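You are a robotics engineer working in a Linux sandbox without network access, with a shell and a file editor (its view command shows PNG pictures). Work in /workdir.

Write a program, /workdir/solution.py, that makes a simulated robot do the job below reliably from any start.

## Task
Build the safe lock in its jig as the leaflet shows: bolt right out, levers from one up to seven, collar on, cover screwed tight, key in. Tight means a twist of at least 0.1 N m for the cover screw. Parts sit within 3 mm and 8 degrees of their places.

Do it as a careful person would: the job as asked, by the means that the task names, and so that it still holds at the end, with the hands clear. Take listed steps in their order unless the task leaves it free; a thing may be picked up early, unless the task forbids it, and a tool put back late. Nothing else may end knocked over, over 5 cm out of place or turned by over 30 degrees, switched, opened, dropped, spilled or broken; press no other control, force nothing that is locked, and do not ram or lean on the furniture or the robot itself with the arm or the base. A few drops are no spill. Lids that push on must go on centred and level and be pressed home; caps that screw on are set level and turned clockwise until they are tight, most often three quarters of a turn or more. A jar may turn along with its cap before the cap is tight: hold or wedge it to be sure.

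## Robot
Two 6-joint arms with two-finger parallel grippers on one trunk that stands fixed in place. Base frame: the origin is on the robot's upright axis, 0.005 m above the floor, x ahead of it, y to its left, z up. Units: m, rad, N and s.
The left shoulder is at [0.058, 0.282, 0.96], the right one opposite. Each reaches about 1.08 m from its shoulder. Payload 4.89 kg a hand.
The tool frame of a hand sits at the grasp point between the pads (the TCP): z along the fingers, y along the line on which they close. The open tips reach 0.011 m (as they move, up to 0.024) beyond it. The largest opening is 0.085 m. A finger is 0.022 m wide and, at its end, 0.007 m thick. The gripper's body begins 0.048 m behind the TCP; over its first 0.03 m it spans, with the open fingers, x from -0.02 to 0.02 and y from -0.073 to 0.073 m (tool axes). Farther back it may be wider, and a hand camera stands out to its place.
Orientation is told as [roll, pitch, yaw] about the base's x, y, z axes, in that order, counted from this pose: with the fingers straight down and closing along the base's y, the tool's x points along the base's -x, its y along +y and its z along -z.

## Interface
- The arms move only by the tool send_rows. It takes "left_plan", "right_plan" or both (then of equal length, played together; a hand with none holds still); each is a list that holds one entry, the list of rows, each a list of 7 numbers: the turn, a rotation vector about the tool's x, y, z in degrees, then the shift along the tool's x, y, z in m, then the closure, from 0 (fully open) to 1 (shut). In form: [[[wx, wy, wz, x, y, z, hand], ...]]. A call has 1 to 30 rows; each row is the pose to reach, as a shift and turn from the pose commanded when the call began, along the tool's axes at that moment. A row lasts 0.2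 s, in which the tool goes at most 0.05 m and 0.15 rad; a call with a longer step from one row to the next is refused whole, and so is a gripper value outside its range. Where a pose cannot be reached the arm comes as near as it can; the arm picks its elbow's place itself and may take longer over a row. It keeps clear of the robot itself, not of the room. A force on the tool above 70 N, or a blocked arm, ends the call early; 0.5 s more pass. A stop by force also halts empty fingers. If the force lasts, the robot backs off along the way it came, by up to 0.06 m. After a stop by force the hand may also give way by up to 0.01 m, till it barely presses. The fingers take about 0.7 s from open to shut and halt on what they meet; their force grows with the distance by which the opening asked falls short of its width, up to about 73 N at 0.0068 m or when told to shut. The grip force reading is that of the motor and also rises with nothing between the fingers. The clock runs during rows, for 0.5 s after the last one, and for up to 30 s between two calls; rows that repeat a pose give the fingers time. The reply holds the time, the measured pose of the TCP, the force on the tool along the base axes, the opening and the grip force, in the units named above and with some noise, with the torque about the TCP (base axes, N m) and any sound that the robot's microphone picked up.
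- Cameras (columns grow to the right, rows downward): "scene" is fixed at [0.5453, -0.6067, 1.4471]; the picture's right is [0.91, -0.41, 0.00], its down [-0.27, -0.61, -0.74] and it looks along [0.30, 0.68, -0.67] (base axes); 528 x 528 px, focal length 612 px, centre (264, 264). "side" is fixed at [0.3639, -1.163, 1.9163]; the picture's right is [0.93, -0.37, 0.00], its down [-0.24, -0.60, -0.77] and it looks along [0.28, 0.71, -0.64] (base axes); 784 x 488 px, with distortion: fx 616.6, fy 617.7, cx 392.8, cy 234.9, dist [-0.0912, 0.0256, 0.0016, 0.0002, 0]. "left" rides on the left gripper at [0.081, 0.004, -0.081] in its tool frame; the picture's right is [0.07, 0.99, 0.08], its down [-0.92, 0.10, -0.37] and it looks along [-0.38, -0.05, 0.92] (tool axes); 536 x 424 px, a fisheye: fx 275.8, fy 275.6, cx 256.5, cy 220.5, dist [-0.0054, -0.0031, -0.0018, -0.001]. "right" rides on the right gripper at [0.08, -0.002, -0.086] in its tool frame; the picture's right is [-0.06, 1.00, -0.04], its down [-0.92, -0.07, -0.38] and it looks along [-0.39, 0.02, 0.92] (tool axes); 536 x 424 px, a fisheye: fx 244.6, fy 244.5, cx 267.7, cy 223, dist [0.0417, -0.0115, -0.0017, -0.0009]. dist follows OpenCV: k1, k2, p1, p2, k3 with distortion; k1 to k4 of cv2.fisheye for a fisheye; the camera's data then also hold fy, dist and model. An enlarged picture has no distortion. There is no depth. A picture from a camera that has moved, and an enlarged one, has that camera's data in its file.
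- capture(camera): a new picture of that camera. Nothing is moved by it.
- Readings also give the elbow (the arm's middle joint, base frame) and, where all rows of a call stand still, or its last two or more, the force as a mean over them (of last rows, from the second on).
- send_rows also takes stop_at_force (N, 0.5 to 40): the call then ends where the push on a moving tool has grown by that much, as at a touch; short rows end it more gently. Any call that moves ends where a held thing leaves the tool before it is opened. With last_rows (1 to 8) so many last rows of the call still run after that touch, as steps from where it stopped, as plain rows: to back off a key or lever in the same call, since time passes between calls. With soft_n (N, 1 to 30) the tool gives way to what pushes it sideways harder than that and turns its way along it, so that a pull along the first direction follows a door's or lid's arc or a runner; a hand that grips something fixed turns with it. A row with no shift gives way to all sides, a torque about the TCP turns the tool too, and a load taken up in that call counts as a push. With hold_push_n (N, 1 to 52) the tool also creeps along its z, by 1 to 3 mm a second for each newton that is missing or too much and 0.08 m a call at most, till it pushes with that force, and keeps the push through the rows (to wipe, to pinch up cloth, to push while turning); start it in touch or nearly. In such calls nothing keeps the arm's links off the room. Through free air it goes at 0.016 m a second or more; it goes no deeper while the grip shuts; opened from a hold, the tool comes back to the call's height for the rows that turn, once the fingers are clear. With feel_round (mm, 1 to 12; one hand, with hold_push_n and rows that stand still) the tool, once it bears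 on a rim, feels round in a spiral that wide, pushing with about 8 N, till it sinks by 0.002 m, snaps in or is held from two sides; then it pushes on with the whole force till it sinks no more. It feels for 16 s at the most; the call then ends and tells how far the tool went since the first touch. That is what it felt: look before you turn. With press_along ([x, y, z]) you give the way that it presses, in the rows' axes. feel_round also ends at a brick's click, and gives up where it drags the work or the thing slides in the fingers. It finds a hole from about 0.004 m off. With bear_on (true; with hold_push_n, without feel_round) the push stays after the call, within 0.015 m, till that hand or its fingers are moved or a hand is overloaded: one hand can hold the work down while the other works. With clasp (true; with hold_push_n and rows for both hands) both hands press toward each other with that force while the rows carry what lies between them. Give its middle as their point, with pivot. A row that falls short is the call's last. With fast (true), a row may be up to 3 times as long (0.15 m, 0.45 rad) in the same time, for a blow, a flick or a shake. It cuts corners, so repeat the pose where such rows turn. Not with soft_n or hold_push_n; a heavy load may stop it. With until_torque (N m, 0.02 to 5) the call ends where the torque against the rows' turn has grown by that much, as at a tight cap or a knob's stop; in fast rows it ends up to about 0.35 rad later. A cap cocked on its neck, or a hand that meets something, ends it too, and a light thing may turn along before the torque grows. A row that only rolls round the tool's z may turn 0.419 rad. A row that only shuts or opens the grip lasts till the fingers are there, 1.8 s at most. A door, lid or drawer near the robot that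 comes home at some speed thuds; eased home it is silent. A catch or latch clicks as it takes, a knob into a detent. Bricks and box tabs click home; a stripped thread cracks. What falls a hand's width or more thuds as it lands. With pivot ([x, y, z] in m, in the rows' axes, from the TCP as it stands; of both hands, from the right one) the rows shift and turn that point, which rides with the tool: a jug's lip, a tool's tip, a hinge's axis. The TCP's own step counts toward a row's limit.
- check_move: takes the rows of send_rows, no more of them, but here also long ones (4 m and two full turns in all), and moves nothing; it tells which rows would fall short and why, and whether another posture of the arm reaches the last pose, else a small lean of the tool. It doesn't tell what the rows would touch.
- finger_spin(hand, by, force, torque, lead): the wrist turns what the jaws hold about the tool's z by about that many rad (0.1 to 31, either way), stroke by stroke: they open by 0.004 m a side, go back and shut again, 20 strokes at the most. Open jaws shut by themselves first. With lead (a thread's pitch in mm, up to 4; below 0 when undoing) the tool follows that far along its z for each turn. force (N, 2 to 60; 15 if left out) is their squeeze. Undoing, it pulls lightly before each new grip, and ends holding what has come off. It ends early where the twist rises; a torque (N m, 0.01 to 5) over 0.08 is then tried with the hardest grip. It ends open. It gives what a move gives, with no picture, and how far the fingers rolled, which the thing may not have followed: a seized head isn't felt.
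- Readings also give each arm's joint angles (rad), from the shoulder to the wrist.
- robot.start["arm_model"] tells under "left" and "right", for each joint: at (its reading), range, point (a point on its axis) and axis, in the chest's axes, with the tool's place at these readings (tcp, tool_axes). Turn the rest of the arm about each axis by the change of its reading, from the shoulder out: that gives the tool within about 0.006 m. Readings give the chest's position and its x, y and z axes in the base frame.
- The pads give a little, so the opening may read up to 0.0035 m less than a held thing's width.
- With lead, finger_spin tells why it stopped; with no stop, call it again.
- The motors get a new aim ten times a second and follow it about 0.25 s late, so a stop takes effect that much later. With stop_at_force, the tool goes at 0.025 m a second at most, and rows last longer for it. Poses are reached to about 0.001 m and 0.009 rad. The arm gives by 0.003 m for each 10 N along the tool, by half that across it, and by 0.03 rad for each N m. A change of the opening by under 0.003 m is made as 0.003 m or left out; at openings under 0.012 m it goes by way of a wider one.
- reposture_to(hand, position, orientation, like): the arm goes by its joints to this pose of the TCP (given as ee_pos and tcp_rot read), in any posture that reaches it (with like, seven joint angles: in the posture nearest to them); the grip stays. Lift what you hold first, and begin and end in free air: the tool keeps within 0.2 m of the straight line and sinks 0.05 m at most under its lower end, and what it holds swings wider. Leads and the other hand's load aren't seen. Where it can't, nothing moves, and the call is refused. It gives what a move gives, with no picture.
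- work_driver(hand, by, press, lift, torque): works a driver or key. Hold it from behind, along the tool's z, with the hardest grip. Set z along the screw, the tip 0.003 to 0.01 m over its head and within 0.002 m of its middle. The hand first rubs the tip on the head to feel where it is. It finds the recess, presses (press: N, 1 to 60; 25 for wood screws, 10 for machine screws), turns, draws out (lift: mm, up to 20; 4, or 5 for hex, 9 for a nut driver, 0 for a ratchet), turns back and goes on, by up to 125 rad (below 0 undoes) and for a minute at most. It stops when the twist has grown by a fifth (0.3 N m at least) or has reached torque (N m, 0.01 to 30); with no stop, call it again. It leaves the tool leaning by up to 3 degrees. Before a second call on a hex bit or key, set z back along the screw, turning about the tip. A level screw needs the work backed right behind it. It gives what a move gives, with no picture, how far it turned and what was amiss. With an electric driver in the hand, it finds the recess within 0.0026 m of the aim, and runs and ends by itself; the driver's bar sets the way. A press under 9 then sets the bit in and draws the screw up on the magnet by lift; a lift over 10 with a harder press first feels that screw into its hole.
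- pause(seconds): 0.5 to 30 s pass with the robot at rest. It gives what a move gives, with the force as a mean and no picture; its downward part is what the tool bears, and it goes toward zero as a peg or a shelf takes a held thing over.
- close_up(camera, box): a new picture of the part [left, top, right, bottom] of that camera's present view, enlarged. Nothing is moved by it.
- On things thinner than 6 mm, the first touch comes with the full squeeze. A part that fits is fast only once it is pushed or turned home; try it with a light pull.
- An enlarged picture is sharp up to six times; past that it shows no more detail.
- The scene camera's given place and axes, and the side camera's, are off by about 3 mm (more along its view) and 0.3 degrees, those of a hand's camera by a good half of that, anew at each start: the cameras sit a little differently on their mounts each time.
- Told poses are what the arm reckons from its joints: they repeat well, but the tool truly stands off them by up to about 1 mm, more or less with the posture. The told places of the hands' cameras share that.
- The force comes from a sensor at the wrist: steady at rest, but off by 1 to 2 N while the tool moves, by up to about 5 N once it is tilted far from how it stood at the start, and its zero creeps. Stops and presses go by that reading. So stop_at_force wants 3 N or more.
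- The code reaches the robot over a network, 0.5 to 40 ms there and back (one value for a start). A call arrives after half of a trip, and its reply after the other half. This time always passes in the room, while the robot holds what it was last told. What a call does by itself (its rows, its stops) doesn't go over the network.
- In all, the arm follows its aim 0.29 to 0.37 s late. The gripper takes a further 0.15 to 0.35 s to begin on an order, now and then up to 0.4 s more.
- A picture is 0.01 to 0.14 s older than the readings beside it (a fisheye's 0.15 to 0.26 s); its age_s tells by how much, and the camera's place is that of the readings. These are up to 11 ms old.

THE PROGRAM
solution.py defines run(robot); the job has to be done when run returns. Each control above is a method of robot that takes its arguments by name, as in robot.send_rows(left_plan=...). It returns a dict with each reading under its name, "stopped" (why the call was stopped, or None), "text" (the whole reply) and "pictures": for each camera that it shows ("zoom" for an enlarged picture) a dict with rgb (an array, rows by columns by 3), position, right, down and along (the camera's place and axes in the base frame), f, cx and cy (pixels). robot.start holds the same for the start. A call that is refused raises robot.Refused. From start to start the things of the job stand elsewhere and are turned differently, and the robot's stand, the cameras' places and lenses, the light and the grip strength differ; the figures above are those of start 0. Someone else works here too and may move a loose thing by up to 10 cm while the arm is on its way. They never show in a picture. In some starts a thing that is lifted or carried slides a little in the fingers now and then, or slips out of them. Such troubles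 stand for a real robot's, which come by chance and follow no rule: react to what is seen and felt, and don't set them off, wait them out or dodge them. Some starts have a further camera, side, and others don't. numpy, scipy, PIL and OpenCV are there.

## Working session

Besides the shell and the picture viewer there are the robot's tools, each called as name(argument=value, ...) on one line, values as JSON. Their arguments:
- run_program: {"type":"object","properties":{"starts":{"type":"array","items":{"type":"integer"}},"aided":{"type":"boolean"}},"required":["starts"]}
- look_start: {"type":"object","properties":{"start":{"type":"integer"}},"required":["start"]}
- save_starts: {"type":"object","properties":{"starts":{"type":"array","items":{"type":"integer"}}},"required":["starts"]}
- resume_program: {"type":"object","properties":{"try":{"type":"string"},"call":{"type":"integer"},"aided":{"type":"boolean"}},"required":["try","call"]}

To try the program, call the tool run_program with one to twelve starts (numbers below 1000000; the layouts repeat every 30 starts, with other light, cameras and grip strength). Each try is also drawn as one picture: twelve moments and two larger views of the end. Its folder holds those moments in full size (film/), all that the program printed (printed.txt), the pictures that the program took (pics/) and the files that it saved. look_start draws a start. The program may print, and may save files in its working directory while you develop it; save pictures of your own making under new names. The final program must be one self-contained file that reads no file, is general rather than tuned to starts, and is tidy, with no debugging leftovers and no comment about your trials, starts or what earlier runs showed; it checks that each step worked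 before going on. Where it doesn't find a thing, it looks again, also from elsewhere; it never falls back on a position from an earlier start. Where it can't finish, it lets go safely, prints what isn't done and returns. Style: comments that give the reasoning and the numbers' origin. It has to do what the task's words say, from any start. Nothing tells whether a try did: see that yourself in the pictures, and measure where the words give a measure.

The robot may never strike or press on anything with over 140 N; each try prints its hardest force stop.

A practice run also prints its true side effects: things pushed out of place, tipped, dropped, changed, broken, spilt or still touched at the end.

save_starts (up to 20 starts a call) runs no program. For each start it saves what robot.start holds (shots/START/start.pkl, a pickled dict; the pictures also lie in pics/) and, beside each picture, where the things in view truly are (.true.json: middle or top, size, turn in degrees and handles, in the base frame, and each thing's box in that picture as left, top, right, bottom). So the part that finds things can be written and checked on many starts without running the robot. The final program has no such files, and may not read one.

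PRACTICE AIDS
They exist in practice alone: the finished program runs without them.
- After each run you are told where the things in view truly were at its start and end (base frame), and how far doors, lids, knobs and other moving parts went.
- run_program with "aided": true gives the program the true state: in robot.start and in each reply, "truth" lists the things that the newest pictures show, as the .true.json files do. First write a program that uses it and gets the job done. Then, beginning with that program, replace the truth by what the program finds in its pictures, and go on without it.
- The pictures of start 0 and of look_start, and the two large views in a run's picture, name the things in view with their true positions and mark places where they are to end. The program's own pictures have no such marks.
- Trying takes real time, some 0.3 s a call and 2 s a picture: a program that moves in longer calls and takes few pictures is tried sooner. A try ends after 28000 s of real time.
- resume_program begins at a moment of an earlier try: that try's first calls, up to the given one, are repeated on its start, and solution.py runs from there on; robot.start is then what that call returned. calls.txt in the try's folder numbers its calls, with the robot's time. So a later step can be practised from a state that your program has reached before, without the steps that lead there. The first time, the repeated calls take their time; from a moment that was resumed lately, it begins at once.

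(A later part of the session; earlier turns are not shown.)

```bash
cd /workdir && cat src/h_finder.py
```

```text
# ---------------------------------------------------------------- finding the parts

# The ways in which a part can come to rest, as rotation vectors in degrees.
LIES = {"lever": ((0, 0), (180, 0)), "cover": ((0, 0), (180, 0)), "bolt": ((0, 0), (90, 0), (-90, 0), (180, 0)),
        "collar": ((0, 0), (90, 0)), "screw": ((78, 0), (180, 0), (0, 0)), "key": ((0, 90), (0, -90)),
        "driver": ((0, -83),), "block": ((0, 0),)}
SIDES = np.array([0, 120, -120]) * DEG  # the ways in which the camera faces to see a place from all round


def leanings(thing):
    """Rotation vectors (degrees) that bring every side of a thing up in turn, about 16 degrees apart."""
    for tilt in range(18, 170, 16):
        count = 1 if thing.round or thing.kind == "driver" else round(22 * np.sin(tilt * DEG))
        for side in np.arange(count) * 2 * np.pi / count:
            yield tilt * np.sin(side), -tilt * np.cos(side)


def ranked(scored):
    return sorted(scored, key=first_of, reverse=True)


class Finder(Bench):
    """Finding the lock's parts."""

    def survey(self):
        self.use(self.right)
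        self.size_up_jig(self.find_jig())
        self.calibrate(measure_scale=True)
        self.list_parts()
        # The kit is laid out on both sides of the jig.
        self.find([self.block, self.cover, self.bolt], apply(self.jig.pose, (0.25, -0.07, 0)), 0.18)
        self.find([self.key, *self.screws], self.block.middle(), 0.1)
        self.find([*self.levers, self.collar], apply(self.jig.pose, (-0.24, -0.03, 0)), 0.145)
        self.tray.pose = shift(*self.collar.pose[:2, 3], self.top) @ turn(z=yaw_of(self.jig.pose))
        self.tray.known = True
        self.laid_out = [(part.shape, part.pose) for part in self.parts]
        for arm, x in ((self.left, -0.32), (self.right, 0), (self.right, 0.32)):
            self.use(arm)
            spot = apply(self.jig.pose, (x, -0.06, BENCH_Z * self.unit))
            self.overviews.append(Overview(arm, spot, self.overlook(spot, Overview.HALF)))

    def list_parts(self):
        scale = self.scale
        self.tray, self.block = Thing("tray", tray_shape()), Thing("block", block_shape(scale))
        self.bolt = Thing("bolt", bolt_shape(scale), (*POST, FLOOR_Z), POST_TOP, ((0, 0, 0), (93, 0, 0)))
        stack = FLOOR_Z + TAIL + LEVER * np.arange(8)
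        self.levers = [Thing(f"lever {k + 1}", lever_shape(scale), (*POST, stack[k]), POST_TOP, ((0, 0, 0), (30, 0, 0)))
                       for k in range(7)]
        self.collar = Thing("collar", collar_shape(scale), (*POST, stack[7]), POST_TOP)
        self.cover = Thing("cover", cover_shape(scale), (0, 0, 0), POST_TOP, ((*POST, 0), (*DOWEL, 0)))
        self.screws = [Thing(f"screw {k + 1}", screw_shape(scale), (*hole, COVER + HEAD - SCREW), COVER)
                       for k, hole in enumerate(SCREW_HOLES)]
        self.key = Thing("key", key_shape(scale), (*KEYHOLE, FLOOR_Z), ESCUTCHEON, ((0, 0, 0), (0, -11, 0)))
        self.parts = [self.bolt, *self.levers, self.collar, self.cover, *self.screws, self.key]
        self.driver = Thing("driver", driver_shape(scale))
        self.things += [self.tray, self.block, self.driver, *self.parts]

    def find_lost(self, part):
        """Look for a part where the bench has changed for no known reason, and where the part was last."""
        accounted = self.laid_out + [(t.shape, t.pose) for t in self.others(part) if t.home is not None]
        accounted += [(t.shape, t.home) for t in self.things if t.home is not None]
        blots = []
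        for overview in sorted(self.overviews, key=lambda overview: overview.arm is not self.arm):
            self.use(overview.arm)
            overview.compare(self.overlook(overview.spot, Overview.HALF))
            blots += overview.blots(accounted)
        dbg('NOTE blots', [(int(a), np.round(apply(inv(self.jig.pose), p)[:2] / MM)) for a, p in ranked(blots)[:6]])
        spot, *others = [place for _, place in ranked(blots)[:3]] + [part.middle()]
        part.astray = True
        self.find([part], spot, part.shape.radius + 0.05, others[::-1])

    def find(self, things, spot, half, other_spots=()):
        """Look for things around a spot, then from other sides, then all over the bench."""
        looks = [(spot, half, 0), *((place, 0.1, 0) for place in other_spots), (spot + (0.03, 0.03, 0), max(half, 0.14), 0)]
        looks += [(spot, 0.1, yaw) for yaw in SIDES[1:]]
        looks += [(spot + (x, y, 0), 0.1, 0) for x, y in oblong(-0.08, 0.08, -0.08, 0.08)]
        bench = [apply(self.jig.pose, (x, y, 0)) for x in np.arange(-0.45, 0.5, 0.18) for y in (-0.18, 0.02)]
        looks += [(place, 0.12, 0) for place in sorted(bench, key=lambda place: norm(place - spot))]
        for count, (spot, half, yaw) in enumerate(looks):
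            side = apply(inv(self.jig.pose), spot)[0]
            if abs(side) > 0.12:
                self.use(self.right if side > 0 else self.left)
            view = self.overlook(spot, half, yaw)
            for thing in things:
                if not thing.known:
                    thing.astray |= count > 1 and thing is not self.block
                    (self.spot_astray if thing.astray else self.spot)(thing, view, spot, 1.15 * half)
            if all(thing.known for thing in things):
                return
        raise Trouble("not found: " + ", ".join(thing.name for thing in things if not thing.known))

    def likely_poses(self, thing, lie, height, view, spot, half):
        """Scored guesses for a thing that is turned by `lie` (a rotation vector, degrees) and rests at a height (mm)."""
        key = thing.kind, lie, height
        if key not in view.memo:
            lying = turn(*np.multiply(lie, DEG))
            lying = raised(lying, self.top + height * self.unit - thing.heights(lying).min())
            coarse = 1 if lie in LIES[thing.kind] else 1.6
            cell = coarse * {"lever": 0.8, "key": 0.8, "collar": 0.6, "screw": 0.5}.get(thing.kind, 1.3) * MM
            yaws = np.arange(0, 360, coarse * (10 if thing.round else 3)) * DEG
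            if thing is self.block:  # screwed down in line with the jig
                yaws = yaw_of(self.jig.pose) + np.arange(-12, 13) * DEG
            elif thing.round and not any(lie):
                yaws = [0.0]
            count = 12 if coarse == 1 and (thing.kind == "lever" or thing.round) else 3
            view.memo[key] = search(thing.shape, lying, view, spot, half, yaws, count, cell)
        return [(score, pose) for score, pose in view.memo[key]
                if score > (0.1 if thing.astray else 0.2) and self.is_vacant(thing, pose)]

    def socket_poses(self, thing):
        """The poses in which the key or a screw may stand in the block."""
        foot, yaws = {"key": (6.3, (0, 180, 90, 270)), "screw": (19.2, (0,))}.get(thing.kind, (0, ()))
        poses = [self.block.pose @ shift(*np.array([end * x, y, foot]) * self.unit) @ turn(z=yaw * DEG)
                 for end in (1, -1) for x, y in SOCKETS for yaw in yaws]
        return [pose for pose in poses if self.is_vacant(thing, pose)]

    def is_vacant(self, thing, pose):
        """False if a like thing is known to be there. Levers may lie on each other; their marks tell them apart."""
        return (thing.kind == "lever" and thing.astray) or not any(
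            t.kind == thing.kind and norm((t.middle() - thing.middle(pose))[:2]) < 0.012 for t in self.others())

    def spot(self, thing, view, spot, half):
        """Look for a thing as it is laid out: take the best guess that is clearly seen and is the right lever."""
        guesses = self.socket_poses(thing)
        if not guesses:
            height = RAIL if thing.kind in ("lever", "collar") else 0
            guesses = [pose for _, pose in self.likely_poses(thing, LIES[thing.kind][0], height, view, spot, half)]
        spread = spread_of(3, 0.7, {"lever": 6, "key": 2, "driver": 3}.get(thing.kind, 0.3), 4)
        best = SEEN
        for guess in guesses:
            pose, support = refine(thing.shape, guess, view, spread, hiders=self.hiders(thing, guess))
            if support > best and self.bears_its_mark(thing, view, pose):
                thing.pose, best = pose, support + 0.06  # a later guess has to be clearly better
        if best > SEEN:
            self.take_note(thing, view)

    def guesses_for(self, thing, leaning, view, spot, half):
        """Poses for a thing that lies on one of its faces, or that leans, at any height: the likeliest first."""
        lies, heights = (leanings(thing), (4, 17, 30)) if leaning else (LIES[thing.kind], (0, 10, 20, 30, 42))
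        return [pose for _, pose in ranked(guess for lie in lies for height in heights
                                           for guess in self.likely_poses(thing, lie, height, view, spot, half))]

    def spot_astray(self, thing, view, spot, half):
        """Look for a thing that may lie anyhow: first on one of its faces, then leaning in any way."""
        view.explain(self.scene(thing))
        guesses = [*self.socket_poses(thing), raised(self.jig.pose @ thing.seat, thing.proud)]
        for leaning in (False, True):
            guesses += self.guesses_for(thing, leaning, view, spot, half)[:40]
            if self.follow_up(thing, view, ranked(self.judge(thing, guess, view) for guess in guesses)):
                return
            guesses = []

    def scene(self, thing):
        return [(t.shape, t.pose) for t in self.others(thing)]

    def room_around(self, thing, pose):
        """How far a thing would be from touching anything known (below 0: how deep in it)."""
        points = apply(pose, thing.shape.points[::3])
        return min(points[:, 2].min() - self.top,
                   *(shape.distance(apply(inv(place), points)).min() for shape, place in self.scene(thing)))

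    def credit(self, thing, pose):
        """1, or down to 0.7 for a pose at which the bench still looks as it did before the thing got away."""
        if thing.home is None or norm(thing.middle(pose) - thing.middle(thing.home)) < thing.shape.radius:
            return 1.0
        shares = [overview.share_changed(apply(pose, thing.shape.points[::3])) for overview in self.overviews]
        return min(1.0, 0.7 + max((share for share in shares if share is not None), default=1))

    def judge(self, thing, guess, *views):
        """Fit a guess to pictures. Returns the evidence for it (0 if it cannot be) and its pose."""
        hiders, pose = self.hiders(thing, guess), guess
        for reach in (4 * MM, 2 * MM):
            pose, _ = refine(thing.shape, pose, views[0], spread_of(3, 6, 12, 5), reach, hiders, more_views=views[1:])
        # One picture tells the height only to some millimetres.
        if (self.room_around(thing, pose) < -(3 if views[1:] else 6) * MM or not self.is_vacant(thing, pose)
                or not any(self.bears_its_mark(thing, view, pose) for view in views)):
            return 0.0, pose
        flush = thing.kind == "lever" and np.all(np.less(apart(pose, self.jig.pose @ thing.seat), (3 * MM, 0.1)))
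        evidence = sorted(view.evidence_for(thing.shape, pose, hiders, flush) for view in views)
        return np.mean(evidence[-2:]) * self.credit(thing, pose), pose  # it may be hidden from one side

    def follow_up(self, thing, view, fits):
        """Look at the best fits of one picture from other sides: that tells their height, and whether they are real."""
        leads = [pose for evidence, pose in fits if evidence > 0.85 * SEEN]
        dbg('leads', ['%.2f' % f[0] for f in fits[:5]])
        sides = [yaw for yaw in SIDES if turn(z=yaw)[:3, 0] @ view.pose[:3, 1] < 0.5]
        half = thing.shape.radius + 0.03
        for _ in range(2):
            if not leads:
                break
            place = thing.middle(leads[0])
            sight = direction(place - place_of(view.pose))
            near = [pose for pose in leads if norm(np.cross(thing.middle(pose) - place, sight)) < 0.03]
            leads = [pose for pose in leads if not any(pose is other for other in near)]
            views = [self.overlook(place, half, yaw, slant=0.3) for yaw in sides]
            for other in views:
                other.explain(self.scene(thing))
            guesses = [shift(*depth * MM * sight) @ lead for lead in near[:6] for depth in (0, 7, -7, 14, -14)]
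            guesses += [pose for other in views for pose in self.guesses_for(thing, False, other, place, 0.025)[:8]]
            evidence, pose = ranked(self.judge(thing, guess, *views, view) for guess in guesses)[0]
            dbg('astray', thing.name, len(leads), len(near), 'sup %.2f' % evidence, pstr(pose), 'credit %.2f room %.1f' % (self.credit(thing, pose), self.room_around(thing, pose) / MM))
            if evidence > 1.1 * SEEN:  # chance matches in clutter reach almost SEEN
                thing.pose = pose
                self.take_note(thing, views[-1])
                return True
        return False

    def take_note(self, thing, view):
        thing.known = True
        if thing.kind == "lever" and thing.belly is None:
            thing.belly = measure_belly(view, thing.pose, self.scale)
            thing.shape = lever_shape(self.scale, thing.belly)

    def bears_its_mark(self, thing, view, pose):
        """A lever's number and colour must be more like its own in the jig's legend than like any other.

        The right number differs by up to about 0.15, a blank by about 1. Its back has the colour but no number.
        """
        if thing.kind != "lever":
            return True
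        facing = pose[:3, 2] @ direction(place_of(view.pose) - place_of(pose))
        mark = Mark(view, pose @ shift(14.6 * self.unit, 0, LEVER * self.unit * (facing > 0)), 12 * self.unit)
        legend = self.legend[self.arm]
        own = legend[self.levers.index(thing)]
        if facing < -0.25:
            return mark.contrast < 0.25 * own.contrast and mark.tint_mismatch(own) < 0.5
        return facing > 0.25 and mark.mismatch(own) < 0.45 and min(legend, key=mark.mismatch) is own
```

```bash
cd /workdir && sed -n 1,270p src/i_fitter.py
```

```text
# ---------------------------------------------------------------- taking the parts and putting them in

SQUEEZE = 4 * MM  # asked under a part's width: about 35 N
LET_GO = 3.2 * MM  # asked over a part's width: the least change of the opening that the gripper makes
TIP_GAP = 0.8 * MM  # kept between the fingertips and what lies under them
DETOUR = 15  # the cost of laying a part down and taking it anew; a millimetre of lacking room costs 3


def bottom_of(tool, opening):
    """The height of the hand's lowest point."""
    return apply(tool, hand_shape(round(opening, 3)).points)[:, 2].min()


def room_between(hand_a, hand_b, b_in_a):
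    """The room between two hands (m). Their rear parts are less well known, and count as larger."""
    return min((a.distance(apply(pose, b.points)) - 0.2 * np.maximum(0, -0.02 - b.points[:, 2])).min()
               for a, b, pose in ((hand_a, hand_b, b_in_a), (hand_b, hand_a, inv(b_in_a))))


class Planner(Finder):
    """Choosing grips."""

    def crowding(self, tool, opening, part, things):
        """The cost of the hand having less than 1.5 mm of room, summed over the bench and the things."""
        hand = hand_shape(round(opening, 3))
        points = apply(tool, hand.points)
        rooms = [points[:, 2].min() - self.top]
        for thing in things:
            if thing is not part and (thing is self.tray or norm(thing.middle() - place_of(tool)) < 0.2):
                rooms.append(min(thing.shape.distance(apply(inv(thing.pose), points)).min(),
                                 hand.distance(apply(inv(tool) @ thing.pose, thing.shape.points[::4])).min()))
        return sum(3 * max(0, 1.5 - room / MM) + 20 * np.clip(-room / MM - 0.3, 0, 1) for room in rooms)

    def crowding_at(self, part, grip):
        return self.crowding(grip.approach(part.pose) @ shift(z=grip.stretch), grip.opening, part, self.others(part))

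    def is_in_case(self, part):
        return np.all(abs(apply(inv(self.jig.pose), part.middle())[:2]) < (60 * self.unit, 40 * self.unit))

    def stop_height(self, part, seat, in_hand, width):
        """How far over its seat a part is when the fingertips are as low as they may go."""
        floor = seat[2, 3] + (part.entry if part.kind == "screw" else 0)
        return floor + TIP_GAP - bottom_of(seat @ inv(in_hand), width)

    def best_seat(self, arm, part, in_hand, width, spare=0.01):
        """The cost of putting in a part held like this, and its seat in the case's frame (None: out of reach)."""
        options = []
        for yaw in np.arange(0, 360, 15) * DEG if part.round else [0]:
            seat = part.seat @ turn(z=yaw)
            tool = self.jig.pose @ seat @ inv(in_hand)
            if arm.reaches(tool, spare) and arm.reaches(raised(tool, part.entry + 0.02), spare):
                options.append((0.2 * abs(arm.posture(tool)[1]) * part.round, seat, tool))
        best = np.inf, None
        for cost, seat, tool in sorted(options, key=first_of):
            if cost >= best[0]:
                break
            height = max(0, self.stop_height(part, self.jig.pose @ seat, in_hand, width))
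            cost += self.crowding(raised(tool, height), width + LET_GO, part, [self.jig])
            best = min(best, (cost, seat), key=first_of)
        return best

    def plan_return(self, arm, in_hand):
        """The cost of laying the driver back, held like this, and the tool's pose for it (None: out of reach).

        It may end a little turned, and may be let go with the handle raised or not quite on its flat side.
        """
        driver = self.driver
        home = driver.pose if driver.home is None else driver.home
        middle = shift(*driver.middle(home))
        ways = itertools.product((0, 0.22, -0.22), (0, -0.15, -0.3), np.arange(0, 360, 6) * DEG)
        best = np.inf, None
        for cost, yaw, dip, roll in sorted((8 * abs(a) + 12 * abs(b) + 5 * abs(np.sin(c)), a, b, c) for a, b, c in ways):
            tool = middle @ turn(z=yaw) @ inv(middle) @ home @ turn(y=dip) @ turn(z=roll) @ inv(in_hand)
            if cost < best[0] and tool[2, 2] < -0.5 and arm.reaches(tool) and arm.reaches(raised(tool, 0.06)):
                best = min(best, (cost + self.crowding(tool, 0.037, driver, self.others(driver)), tool), key=first_of)
        return best

    def plan_stroke(self, arm, in_hand, screw):
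        """The tool's pose with the driver's tip 4 mm over a screw, and how far it can swing (0: out of reach).

        A stroke is 10 degrees over a half or a quarter turn, so that the cross finds the recess again at its start.
        """
        spot = apply(screw.pose, (0, 0, SCREW * self.unit + 4 * MM))
        ahead = spot - arm.shoulder
        held = turn(z=np.arctan2(ahead[1], ahead[0]) - yaw_of(inv(in_hand) @ DOWN)) @ inv(in_hand)
        for yaw, angle in np.array([(95, 190), (65, 100), (50, 100)]) * DEG:
            hover = shift(*spot) @ turn(z=yaw) @ held
            if all(arm.reaches(pose, 0.005) for pose in arm.arc(hover, spot, angle)):
                return hover, angle
        return None, 0.0

    def takeovers(self, arm, part):
        """The grips with which an arm could take a part from the other hand and put it in, the best first."""
        grips = [grip for grip in grips_for(part) if not (grip.roll or grip.twist or grip.offset or grip.probe)]
        options = [(grip.cost + min(DETOUR, self.best_seat(arm, part, inv(grip.tool), grip.width)[0]), grip)
                   for grip in grips]
        return sorted(options, key=first_of)

    def plan_handover(self, giver, held, width, takeovers):
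        """The cost, the other hand's grip and the part's pose for passing on a part (held: the tool in its frame).

        The hands meet in a V, each from its own side, low over the bench in front of the jig. The V stays
        under 156 degrees, as a hand that points straight sideways puts two of its wrist's axes in line.
        """
        hand = hand_shape(round(width + 8 * MM, 3))
        spot = shift(apply(self.jig.pose, (0, -0.16, 0))[0], 0, self.top + 0.13)
        for cost, grip in takeovers:
            a, b = held[:3, 2], grip.tool[:3, 2]
            if np.cos(156 * DEG) < a @ b < np.cos(80 * DEG):
                pose = spot @ inv(shift(*grip.point) @ axes_of((b - a) * giver.shoulder[1], -a - b))
                if (giver.reaches(pose @ held, 0.04) and self.other(giver).reaches(pose @ grip.tool, 0.04)
                        and room_between(hand, hand_shape(grip.opening), inv(held) @ grip.tool) > 1.2 * MM):
                    return cost, grip, pose
        return np.inf, None, None

    def choose_grip(self, part, tried):
        """The arm and the grip that have reach and room both where the part lies and where it goes."""
        if part.kind == "collar" and part.pose[2, 2] < 0:  # its two faces are alike
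            part.pose = part.pose @ shift(z=COLLAR * self.unit) @ turn(x=np.pi)
        if part.kind == "driver":  # any side of it will do as the upper one
            axis = part.pose[:3, 2]
            part.pose = shift(*place_of(part.pose)) @ axes_of(np.cross(axis, (0, 0, 1)), axis)
        nearer = self.right if apply(inv(self.jig.pose), part.middle())[0] > 0 else self.left
        grips = grips_for(part) + (pinches_for(part) if part.astray else [])
        if self.is_in_case(part):  # there the fingers would jam it, if they had to move it
            grips = [grip for grip in grips if not (grip.offset or grip.twist)]
        across = 8 if part.kind == "driver" else 2  # the cost of reaching over to the other arm's side
        options = [(grip.cost + across * (arm is not nearer) + (arm is not self.arm), arm, grip)
                   for arm in (self.left, self.right) for grip in grips]
        takeovers = functools.cache(self.takeovers)
        best = np.inf, None, None
        for cost, arm, grip in sorted(options, key=first_of):
            if cost >= best[0]:
                break
            tool = grip.approach(part.pose)
            if tool[2, 2] > -0.55 or not (self.in_range(arm, tool) and arm.reaches(raised(tool, 0.06))):
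                continue
            for distance, angle in (apart(other, tool) for other in tried):
                cost += 3 * (distance < 1.5 * MM and angle < 0.05) + 2 * (distance < 8 * MM and angle < 0.6)
            cost += self.crowding_at(part, grip)
            if cost >= best[0]:
                continue
            if part.kind == "driver":
                unfit = grip.pinch or not all(self.plan_stroke(arm, inv(grip.tool), screw)[1] for screw in self.screws)
                cost += DETOUR * unfit + min(2 * DETOUR, self.plan_return(arm, inv(grip.tool))[0])
            elif grip.pinch:
                onward = self.plan_handover(arm, grip.tool, grip.width, takeovers(self.other(arm), part))[0]
                cost += min(DETOUR + 5, onward)
            else:
                cost += min(DETOUR, self.best_seat(arm, part, inv(grip.tool), grip.width)[0])
            if cost < best[0]:
                best = cost, arm, grip
        if best[1] is None:
            raise Trouble(f"the {part.name} is out of reach")
        dbg('grip', part.name, best[1].side, 'cost %.1f' % best[0], {k: np.round(v * (1e3 if k == 'point' else 1), 3) for k, v in vars(best[2]).items() if k not in ('tool', 'axes') and np.any(v)})
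        return best[1:]


class Fitter(Planner):
    """Taking the parts and putting them into the case."""

    def persist(self, part, step, is_done, tries):
        """Repeat a step with a part in hand, finding and taking the part anew whenever it gets away."""
        tried = []
        for _ in range(tries):
            if is_done():
                break
            try:
                if part.in_hand is not None:
                    step(part)
                elif part.known:
                    self.pick(part, tried)
                else:
                    self.find_lost(part)
                    part.seated = self.lies_in(part, self.jig.pose @ part.seat)
            except Slipped:
                dbg('NOTE slipped', part.name)
                self.arm.load.known = False
                self.unload(self.arm)
        return is_done()

    def fit(self, part):
        if not self.persist(part, self.lay_back if part is self.driver else self.put_in, lambda: part.seated, 30):
            raise Trouble(f"the {part.name} would not go in its place")

    # -- taking

    def look_closely(self, part):
        """Measure a part anew from just above it: it may have been moved meanwhile. True if it is there."""
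        view = self.arm.look(part.surround(0.012))
        tilt = {"lever": 3, "key": 1.5}.get(part.kind, 0.3)
        pose, support = best_fit(part.shape, [part.pose], view, spread_of(2, 0.3, tilt, 3), hiders=self.hiders(part))
        part.known = support > SEEN and (part.astray or self.bears_its_mark(part, view, pose))
        if part.known:
            part.pose = pose
        return part.known

    def pick(self, part, tried):
        """Try once to take a part. A hand holds it afterwards only by a grip that it can work with."""
        arm, grip = self.choose_grip(part, tried)
        self.use(arm)
        planned = grip.approach(part.pose)
        if part.astray and part.flat:
            misses = sum(apart(tool, planned)[0] < 0.05 for tool in tried)
            if self.crowding_at(part, grip) + 2.5 * misses > (4.5 if self.is_in_case(part) else DETOUR):
                tried.clear()
                self.make_room(part)
                return
        up = (part.pose @ grip.axes)[:3, 2]
        lift = ((apply(part.pose, part.shape.points) @ up).max()
                - (apply(planned, hand_shape(grip.opening).points) @ up).min() + 0.008)
        arm.opening = grip.opening
        self.travel(shift(*lift * up) @ raised(planned, 0.012))
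        tried.append(planned)
        if not self.look_closely(part) or np.any(np.greater(apart(planned, grip.approach(part.pose)), (3 * MM, 0.08))):
            return
        tool = grip.approach(part.pose)
        part.astray |= len(tried) > 2  # from now on any grip will do
        arm.move(shift(*lift * up) @ tool, step=0.01)
        if grip.probe:
            # As the fingers stretch, the arm gives by about a millimetre under a few newtons; it rises by the rest.
            if arm.touch_down(shift(*-grip.probe * up) @ tool) and grip.stretch > MM:
                arm.move(shift(*(grip.stretch - MM) * up) @ arm.aim)
        elif arm.feel(tool, step=2.5 * MM):
            dbg('touched at', (arm.pose - tool)[2, 3] / MM, arm.force)
            arm.move(raised(arm.aim, 0.7 * MM))
        if place_of(arm.pose - tool) @ up > 4.2 * MM - grip.probe / 2 or not self.close_on(arm, part, grip):
            dbg('NOTE no hold', (arm.pose - tool)[2, 3] / MM)
            arm.move(shift(*lift * up) @ tool, step=0.01)
            return
        low = arm.aim
        arm.move(raised(low, 0.026), step=0.008)
        if not self.look_at_load(part):
            arm.touch_down(low)
            self.let_go(arm)
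            part.known = False
            return
        if grip.pinch and part.kind == "driver":
            self.lay_back(part)
        elif grip.pinch and not self.hand_over(part):
            self.set_down(part)

    def make_room(self, part):
        """Get a flat part out of a tight corner. If that is in the case, the case is emptied first."""
        if not self.is_in_case(part):
            room = min(0, self.room_around(part, part.pose)) - MM
            steps = [step for length in (0.012, 0.022, 0.032) for step in circle(0, 0, 2 * length)[::2]
                     if all(self.room_around(part, shift(*share * step) @ part.pose) > room for share in (0.3, 0.6, 1))]
            halo = np.array([point for point in part.surround(0.018) if point[2] > part.middle()[2]])
            self.drag(part, min(steps, default=(0, 0), key=lambda step: sum(
                np.sum(shape.distance(apply(inv(place) @ shift(*step), halo)) < 0) for shape, place in self.scene(part))))
        elif self.bolt.seated:
            self.take_pile_out()
        else:  # lengthwise from between the post and the bosses, then across to the middle
            x, y = (6 * MM, 0) - apply(inv(self.jig.pose), part.middle())[:2]
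            self.drag(part, x * self.jig.pose[:2, 0], self.jig.pose[:2, :2] @ (x, y))
        part.known = False

    def drag(self, part, *steps):
        """Slide a flat part along with the shut fingertips on its face: rubber holds it better than what it lies on."""
        arm, face = self.arm, part.middle() + (0, 0, 2 * MM)
        presses = [Grip(face + aside, yaw, 0.0, 0.0, pitch * DEG, cost=norm(aside) / MM / 3)
                   for aside in [np.zeros(3), *np.c_[circle(0, 0, 0.012)[::4], np.zeros(8)]]
                   for yaw in yaw_of(self.jig.pose) + np.arange(0, 360, 90) * DEG for pitch in (0, 15, -15, 30, -30)]
        options = [(press.cost + self.crowding(press.tool, 0, part, self.others(part)), press.tool) for press in presses
                   if all(arm.reaches(way @ press.tool) for way in (shift(), shift(z=0.05), shift(*steps[-1])))]
        if not options:
            raise Trouble(f"the {part.name} is out of reach")
```

```bash
cd /workdir && sed -n 270,500p src/i_fitter.py; cat src/k_screws.py src/m_run.py
```

```text
            raise Trouble(f"the {part.name} is out of reach")
        tool = min(options, key=first_of)[1]
        arm.opening = 0.0
        self.travel(raised(tool, 0.035), rest=0)
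        arm.touch_down(raised(tool, -0.015))
        dbg('NOTE drag', '%.1f' % min(options, key=first_of)[0], (arm.pose - tool)[2, 3] / MM, np.array(steps) / MM)
        if arm.pose[2, 3] < tool[2, 3] + 0.008:
            pressed = raised(arm.aim, -1.5 * MM)
            arm.move(pressed, *(shift(*step) @ pressed for step in steps), step=2 * MM, hold_push_n=7.0, stop_at_force=20.0)
            part.pose = shift(*steps[-1]) @ part.pose
        arm.move(raised(arm.aim, 0.04), step=0.008)

    def take_pile_out(self):
        """Lift the bolt out by its head, like a tray with the levers on it, and lay it on the bench."""
        bolt = self.bolt
        self.pile = [lever for lever in self.levers if lever.seated]
        dbg('NOTE pile out')
        bolt.shape = bolt.shape.loaded_with([(lever.shape, inv(bolt.pose) @ lever.pose) for lever in self.pile])
        for lever in self.pile:
            lever.known = lever.seated = False
        bolt.astray = False
        if not self.persist(bolt, self.set_down, lambda: bolt.in_hand is None and not self.is_in_case(bolt), 8):
            raise Trouble("the bolt would not come out again")
        self.look_closely(bolt)

    def put_pile_back(self):
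        """If the top lever is in its place again, so are those under it."""
        self.fit(self.bolt)
        pile, self.pile, self.bolt.shape = self.pile, None, bolt_shape(self.scale)
        for lever in reversed(pile):
            lever.pose = self.jig.pose @ lever.seat
            if any(other.seated for other in pile):
                lever.known = lever.seated = True
            else:
                self.check_seat(lever, lever.pose)
        for lever in pile:
            self.fit(lever)

    def close_on(self, arm, part, grip):
        """Shut the fingers on a part. If the width tells that they missed it, open them again."""
        # A thin edge at the very tips of the pads springs out of a hard grip.
        firmness = {"bolt": 2, "cover": 2, "driver": 3, "lever": 0.65 if grip.probe else 1}.get(part.kind, 1)
        arm.grip(max(0.0, grip.width - firmness * SQUEEZE))
        dbg('gripped', part.name, 'width %.1f of %.1f' % (arm.width / MM, grip.width / MM), arm.reply[arm.side + '_grip_force'], arm.force)
        if arm.is_empty() or not -4 * MM < arm.width - grip.width < 2 * MM:
            arm.grip(grip.opening)
            return False
        # The pads centre the part and turn it in line with them; along them it stays where it was.
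        miss = place_of(inv(grip.approach(part.pose)) @ arm.pose)
        part.in_hand, part.width = shift(-miss[0], 0, -miss[2]) @ inv(grip.tool), grip.width
        arm.load, part.seated = part, False
        if part.home is None:
            part.home = part.pose
        return True

    def look_at_load(self, part, doubtful=False):
        """Measure how a part sits in the fingers. False if it is not seen there.

        One picture hardly tells a small slide along the fingers from one across them. So the former is
        only believed when it is plain to see, or when the part has just missed its seat.
        """
        arm = self.arm
        part.pose = arm.pose @ part.in_hand
        view = arm.look(part.surround(0.016))
        if len(view.edges_of(part.shape, part.pose)[0]) < 0.3 * view.count_edges(part.shape, part.pose):
            return True  # the pads hide it: it sits as it was gripped
        options = dict(hiders=self.hiders(part), axes=arm.pose)
        pads = arm.pose @ shift(z=tip_depth(part.width) - 4 * MM)
        firm = np.array([1.5 * MM, 0.5 * MM, 0.2 * MM, 0.01, 0.02, 0.02])
        loose = firm * (1.5, 1, 6, 3, 5, 2)

        def slid(*ranges):
            """The best fit from shifts along the tool's x and z (mm) and turns about its x and y (degrees)."""
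            guesses = [pads @ shift(x * MM, 0, z * MM) @ turn(roll * DEG, swivel * DEG) @ inv(pads) @ part.pose
                       for x, z, roll, swivel in sorted(itertools.product(*ranges), key=norm)]
            return refine(part.shape, best_fit(part.shape, guesses, view, loose, 0.8, **options)[0], view, loose, **options)

        pose, support = best_fit(part.shape, [part.pose], view, loose if doubtful else firm, **options)
        other = slid([0], (2, 4, 6), [0], [0])
        if other[1] > support + 0.05 and (doubtful or place_of(other[0] - pose) @ arm.pose[:3, 2] > 1.5 * MM):
            pose, support = other
        if support < SEEN + 0.12:
            other = slid((0, 4, -4), (0, 3, 6), range(-10, 11, 5), range(-25, 26, 5))
            if other[1] > max(support, SEEN) + 0.08:  # the best of many guesses has some support by chance
                pose, support = other
        dbg('in hand', part.name, place_of(inv(arm.pose) @ pose - part.in_hand) / MM, rotvec_of(inv(arm.pose) @ pose @ inv(part.in_hand)) / DEG, 'w %.1f' % (arm.width / MM))
        if support > SEEN:
            part.pose, part.in_hand = pose, inv(arm.pose) @ pose
        return support > SEEN

    def unload(self, arm):
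        part, arm.load = arm.load, None
        if part:
            part.pose, part.in_hand = arm.pose @ part.in_hand, None

    def let_go(self, arm):
        opening = np.clip(arm.load.width + LET_GO, 0.0125, WIDEST)
        self.unload(arm)
        arm.grip(opening)

    def hand_over(self, part):
        """Pass a part to the other hand, which takes it the right way up. False if it stays where it is."""
        giver, taker = self.arm, self.other(self.arm)
        _, grip, meeting = self.plan_handover(giver, inv(part.in_hand), part.width, self.takeovers(taker, part))
        if grip is None:
            return False
        dbg('NOTE handover', part.name, grip.point / MM, grip.pitch / DEG, grip.yaw / DEG)
        self.travel(meeting @ inv(part.in_hand))
        if not self.look_at_load(part):
            return False
        taker.opening = grip.opening
        clear = tip_depth(grip.opening) - apply(inv(grip.tool), part.shape.points)[:, 2].min() + 0.012
        self.travel(part.pose @ grip.tool @ shift(z=-clear - 0.08), taker, rest=0)
        taker.move(part.pose @ grip.tool @ shift(z=-clear), step=0.02, rest=2)
        pose, support = best_fit(part.shape, [part.pose], taker.look(part.surround(0.012)), spread_of(1.2, 1.2, 2, 2),
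                                 hiders=[(hand_shape(giver.width), giver.pose)])
        if support > SEEN:
            part.pose = pose
        taken = not taker.feel(part.pose @ grip.tool, step=2.5 * MM) and self.close_on(taker, part, grip)
        idle = giver if taken else taker
        idle.load = None
        idle.grip(np.clip(idle.width + 6 * MM * taken, 0.0125, WIDEST))
        idle.move(idle.aim @ shift(z=-0.08), step=0.012)
        self.arm = idle
        self.use(self.other(idle))
        return taken

    def set_down(self, part):
        """Lay a held part on the free bench in front of the jig, turned as nearly as can be as it is to go in."""
        arm = self.arm
        # The hand leans by up to 45 degrees to level it. From there it tips over by itself, face up if it can.
        pose = DOWN @ part.in_hand
        face = pose[:3, 2] * (1 if tilt_of(pose) < 122 * DEG else -1)
        angle = 0 if part.kind in ("key", "screw", "driver") else min(np.arccos(np.clip(face[2], -1, 1)), 45 * DEG)
        pose = turn(*angle * direction(np.cross(face, (0, 0, 1)))) @ shift(*-part.middle(pose)) @ pose
        pose = raised(pose, self.top - min(part.heights(pose).min(), bottom_of(pose @ inv(part.in_hand), part.width)))
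        taken = np.concatenate([apply(t.pose, t.shape.points[::5]) for t in self.others(part)])[:, :2]
        options = []
        for x, y, yaw in itertools.product(np.arange(-0.2, 0.21, 0.04), (-0.16, -0.2), np.arange(0, 360, 20) * DEG):
            spot = apply(self.jig.pose, (x, y, 0))[:2]
            laid = shift(*spot) @ turn(z=yaw) @ pose
            if arm.reaches(laid @ inv(part.in_hand), 0.03):
                lack = max(0, 0.09 - norm(taken - spot, axis=1).min())
                options.append((100 * lack + abs(x) + abs(wrap(yaw_of(laid) - yaw_of(self.jig.pose))), laid))
        dbg('NOTE set down', part.name)
        self.lay_at(min(options, key=first_of)[1] @ inv(part.in_hand))
        part.known = False

    def lay_at(self, tool):
        self.travel(raised(tool, 0.03), rest=0)
        self.arm.touch_down(raised(tool, -0.004))
        self.let_go(self.arm)
        self.arm.move(raised(self.arm.aim, 0.03) @ shift(z=-0.015), step=0.008, rest=2)

    def lay_back(self, driver):
        """Lay the driver where it was taken from, and look whether it has stayed there."""
        tool = self.plan_return(self.arm, driver.in_hand)[1]
        if tool is None:
            self.set_down(driver)
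        else:
            self.lay_at(tool)
            driver.seated = self.look_closely(driver) and self.lies_in(driver, driver.home)

    # -- putting in

    def look_at_case(self):
        """The case as the arm reckons it in this posture, which is up to a millimetre off any other."""
        view = self.arm.look(self.jig.surround(0.0))
        pose, support = best_fit(self.jig.shape, [self.jig.pose], view, spread_of(1, 0.5, 0.15, 0.2),
                                 hiders=self.hiders(self.jig))
        return pose if support > SEEN else self.jig.pose

    def put_in(self, part):
        """Bring a held part over its seat, lower it and let it go. Where it will not go in, lay it down."""
        arm = self.arm
        if self.pile is not None and part is not self.bolt:
            self.set_down(part)
            self.put_pile_back()
            return
        for count, aside in enumerate(((0, 0), (0, 0), (1, 0), (-1, 0), (0, 1), (0, -1))):
            cost, place = self.best_seat(arm, part, part.in_hand, part.width, spare=0.002)
            if cost > 2 * DETOUR:
                break
            hover = part.entry + 4 * MM
            self.travel(raised(self.jig.pose @ place, hover) @ inv(part.in_hand))
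            if not self.look_at_load(part, doubtful=count > 0):
                break
            seat = self.look_at_case() @ place
            tool = seat @ shift(*np.multiply(aside, MM)) @ inv(part.in_hand)
            arm.align(raised(tool, hover), apply(part.in_hand, part.fits))
            dbg('aligned', (apply(inv(seat) @ arm.pose @ part.in_hand, part.fits) - part.fits)[:, :2].ravel() / MM)
            lowest = max(-3 * MM, self.stop_height(part, seat, part.in_hand, part.width))
            arm.touch_down(raised(tool, lowest))
            height = (arm.pose - tool)[2, 3]
            dbg('lowered to %.1f of %.1f' % (height / MM, lowest / MM), arm.force)
            if height < max(3 * MM, lowest + 2 * MM, part.proud + part.entry / 3):  # well in: it slides home by itself
                self.let_go(arm)
                arm.move(raised(arm.aim, hover - height + 0.012), step=0.008, rest=1)
                self.check_seat(part, seat)
                return
            dbg('NOTE missed seat', part.name, height / MM)
            arm.move(raised(tool, hover), step=0.008)
        self.set_down(part)

    def check_seat(self, part, seat):
        """Look whether a part lies in its seat."""
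        part.pose = raised(seat, part.proud)
        view = self.arm.look(part.surround(0.012))
        part.pose, support = best_fit(part.shape, [part.pose], view, spread_of(1, 1, 1, 2), hiders=self.hiders(part))
        part.known = part.seated = (support > SEEN and self.bears_its_mark(part, view, part.pose)
                                    and self.lies_in(part, seat))
        dbg('SEATED?' if part.seated else 'NOTE unseated', part.name, place_of(inv(seat) @ part.pose) / MM, rotvec_of(inv(seat) @ part.pose) / DEG)

    def lies_in(self, part, seat):
        """True if a part is within the 3 mm and 8 degrees asked for, less a margin for the measuring."""
        if part is self.driver:  # it may be 5 cm and 30 degrees off
            return part.home is not None and (norm(part.middle() - part.middle(part.home)) < 0.03
                                              and tilt_of(inv(part.home) @ part.pose) < 22 * DEG)
        off = inv(raised(seat, part.proud)) @ part.pose
        misses = apply(off, part.fits) - part.fits
        angle = tilt_of(off) if part.round else norm(rotvec_of(off))
        return (norm(misses[:, :2], axis=1).max() < 2.3 * MM and abs(misses[:, 2]).max() < 2.6 * MM + part.proud / 4
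                and angle < (12 if part.proud else 6) * DEG)


# ---------------------------------------------------------------- the cover screws

PITCH = 1.0 * MM
TIGHT = 0.2  # N m. 0.1 is asked for; the wrist's sensor has a noise of 0.025, and drifts with the posture


class Builder(Fitter):
    """Screwing the cover down with the driver.

    Taken off the bench, the driver points about 30 degrees off the fingers. So the hand leans toward the
    robot, which also extends its reach, and works by swinging about the upright driver.
    """

    def read_twist(self):
        """The torque against turning the driver clockwise."""
        arm = self.arm
        return (arm.torque + np.cross(place_of(arm.pose) - place_of(arm.pose @ self.driver.in_hand), arm.force))[2]

    def wring(self, spot):
        """Turn a screw on in small steps until it is hard to turn. Returns the twist last read."""
        arm, twist = self.arm, 0.0
        for _ in range(8):
            rows = arm.arc(arm.aim, spot, 0.09, 0.7 * MM * (arm.force[2] < 8))
            if twist > 2 * TIGHT or not arm.reaches(rows[-1]) or arm.follow(rows, rest=3):
                break
            twist = self.read_twist()
            dbg('stroke wring %.2f' % twist, arm.force, 'w %.1f' % (arm.width / MM), 'yaw %.0f' % (arm.unwound_yaw(arm.pose) / DEG))
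        arm.follow(arm.arc(arm.aim, spot, -0.05))  # under load the tip sticks in the recess
        dbg('stroke eased', arm.torque[2])
        return twist

    def stroke(self, screw, driver):
        """Set the driver on a screw, turn, and swing back. It creeps in the pads, so it is measured each time."""
        arm = self.arm
        hover, angle = self.plan_stroke(arm, driver.in_hand, screw)
        if angle and apart(arm.aim, hover)[0] > 0.01:
            self.travel(hover)
            screw.pose = raised(self.look_at_case() @ screw.seat, screw.proud)
        seen = self.look_at_load(driver, doubtful=True)
        hover, angle = self.plan_stroke(arm, driver.in_hand, screw)
        spot = place_of(screw.pose)
        held = apply(driver.in_hand, (0, 0, 76 * self.unit)) - (0, 0, 13 * MM)  # from the middle of the pads
        if not (seen and angle and norm(held) < 8 * MM):
            dbg('NOTE retake', held / MM, angle)
            self.lay_back(driver)  # to take it anew
            return
        if apart(arm.aim, hover)[1] > 0.15:
            self.travel(hover)
        arm.align(hover, [place_of(driver.in_hand)], 0.6 * MM)
        arm.touch_down(raised(hover, -0.017))
        dbg('stroke in', (place_of(arm.pose @ driver.in_hand) - spot) / MM, arm.force, '%.0f' % (angle / DEG), 'held', held / MM)
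        # 2 mm more make the push 6 N, and let the tip drop as it finds the recess.
        rows = arm.arc(raised(arm.aim, -2 * MM), spot, angle, PITCH * angle / (2 * np.pi))
        twist = self.wring(spot) if arm.follow(rows, until_torque=1.6 * TIGHT) else 0.0
        dbg('stroke end', (place_of(arm.pose @ driver.in_hand) - spot) / MM, arm.force, 'T%.2f' % arm.torque[2], 'yaw %.0f' % (arm.unwound_yaw(arm.pose) / DEG))
        # The tip sits 3 mm deep in the head. So if it is below the top of a head that is home, the head is within 3 mm.
        is_down = (arm.pose @ driver.in_hand)[2, 3] < spot[2] + SCREW * self.unit - screw.proud
        arm.move(raised(arm.aim, (hover - arm.aim)[2, 3]), step=0.004, rest=3 if twist else 1)
        if twist:
            free = self.read_twist()
            screw.tight = is_down and twist - free > TIGHT
            dbg('stroke free %.2f' % free, arm.force, _tr(self))
        if not screw.tight:
            arm.follow(arm.arc(arm.aim, spot, arm.unwound_yaw(arm.aim) - arm.unwound_yaw(hover)))

    def tighten(self, screw):
        if not self.persist(self.driver, functools.partial(self.stroke, screw), lambda: screw.tight, 70):
            raise Trouble(f"{screw.name} would not come tight")

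    # -- the whole job

    def build(self):
        self.survey()
        for part in self.parts[:-1]:
            self.fit(part)
        self.find([self.driver], apply(self.jig.pose, (0.35, 0, 0)), 0.14)
        for screw in self.screws:
            self.tighten(screw)
        self.fit(self.driver)
        self.fit(self.key)

    def withdraw(self):
        """Lay down whatever is still held, and take both hands clear."""
        for arm in sorted((self.left, self.right), key=lambda arm: arm is not self.arm):
            self.arm = arm
            with contextlib.suppress(Trouble, Slipped, self.robot.Refused):
                if arm.load:
                    (self.lay_back if arm.load is self.driver else self.set_down)(arm.load)
            with contextlib.suppress(Trouble, self.robot.Refused):
                if arm.load:
                    self.let_go(arm)
                self.park(arm)

    def undone(self):
        if not self.parts:
            return ["the lock is not begun"]
        return ([f"{part.name} is not in place" for part in self.parts if not part.seated]
                + [f"{screw.name} is not tight" for screw in self.screws if not screw.tight]
                + ["the screwdriver is not back"] * (self.driver.home is not None and not self.driver.seated))


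def run(robot):
    job = Builder(robot)
    try:
        job.build()
    except (Trouble, robot.Refused) as trouble:
        print(f"Stopped: {trouble}.")
    job.withdraw()
    print("Not done: " + "; ".join(job.undone()) + "." if job.undone() else "The lock is built.")
```

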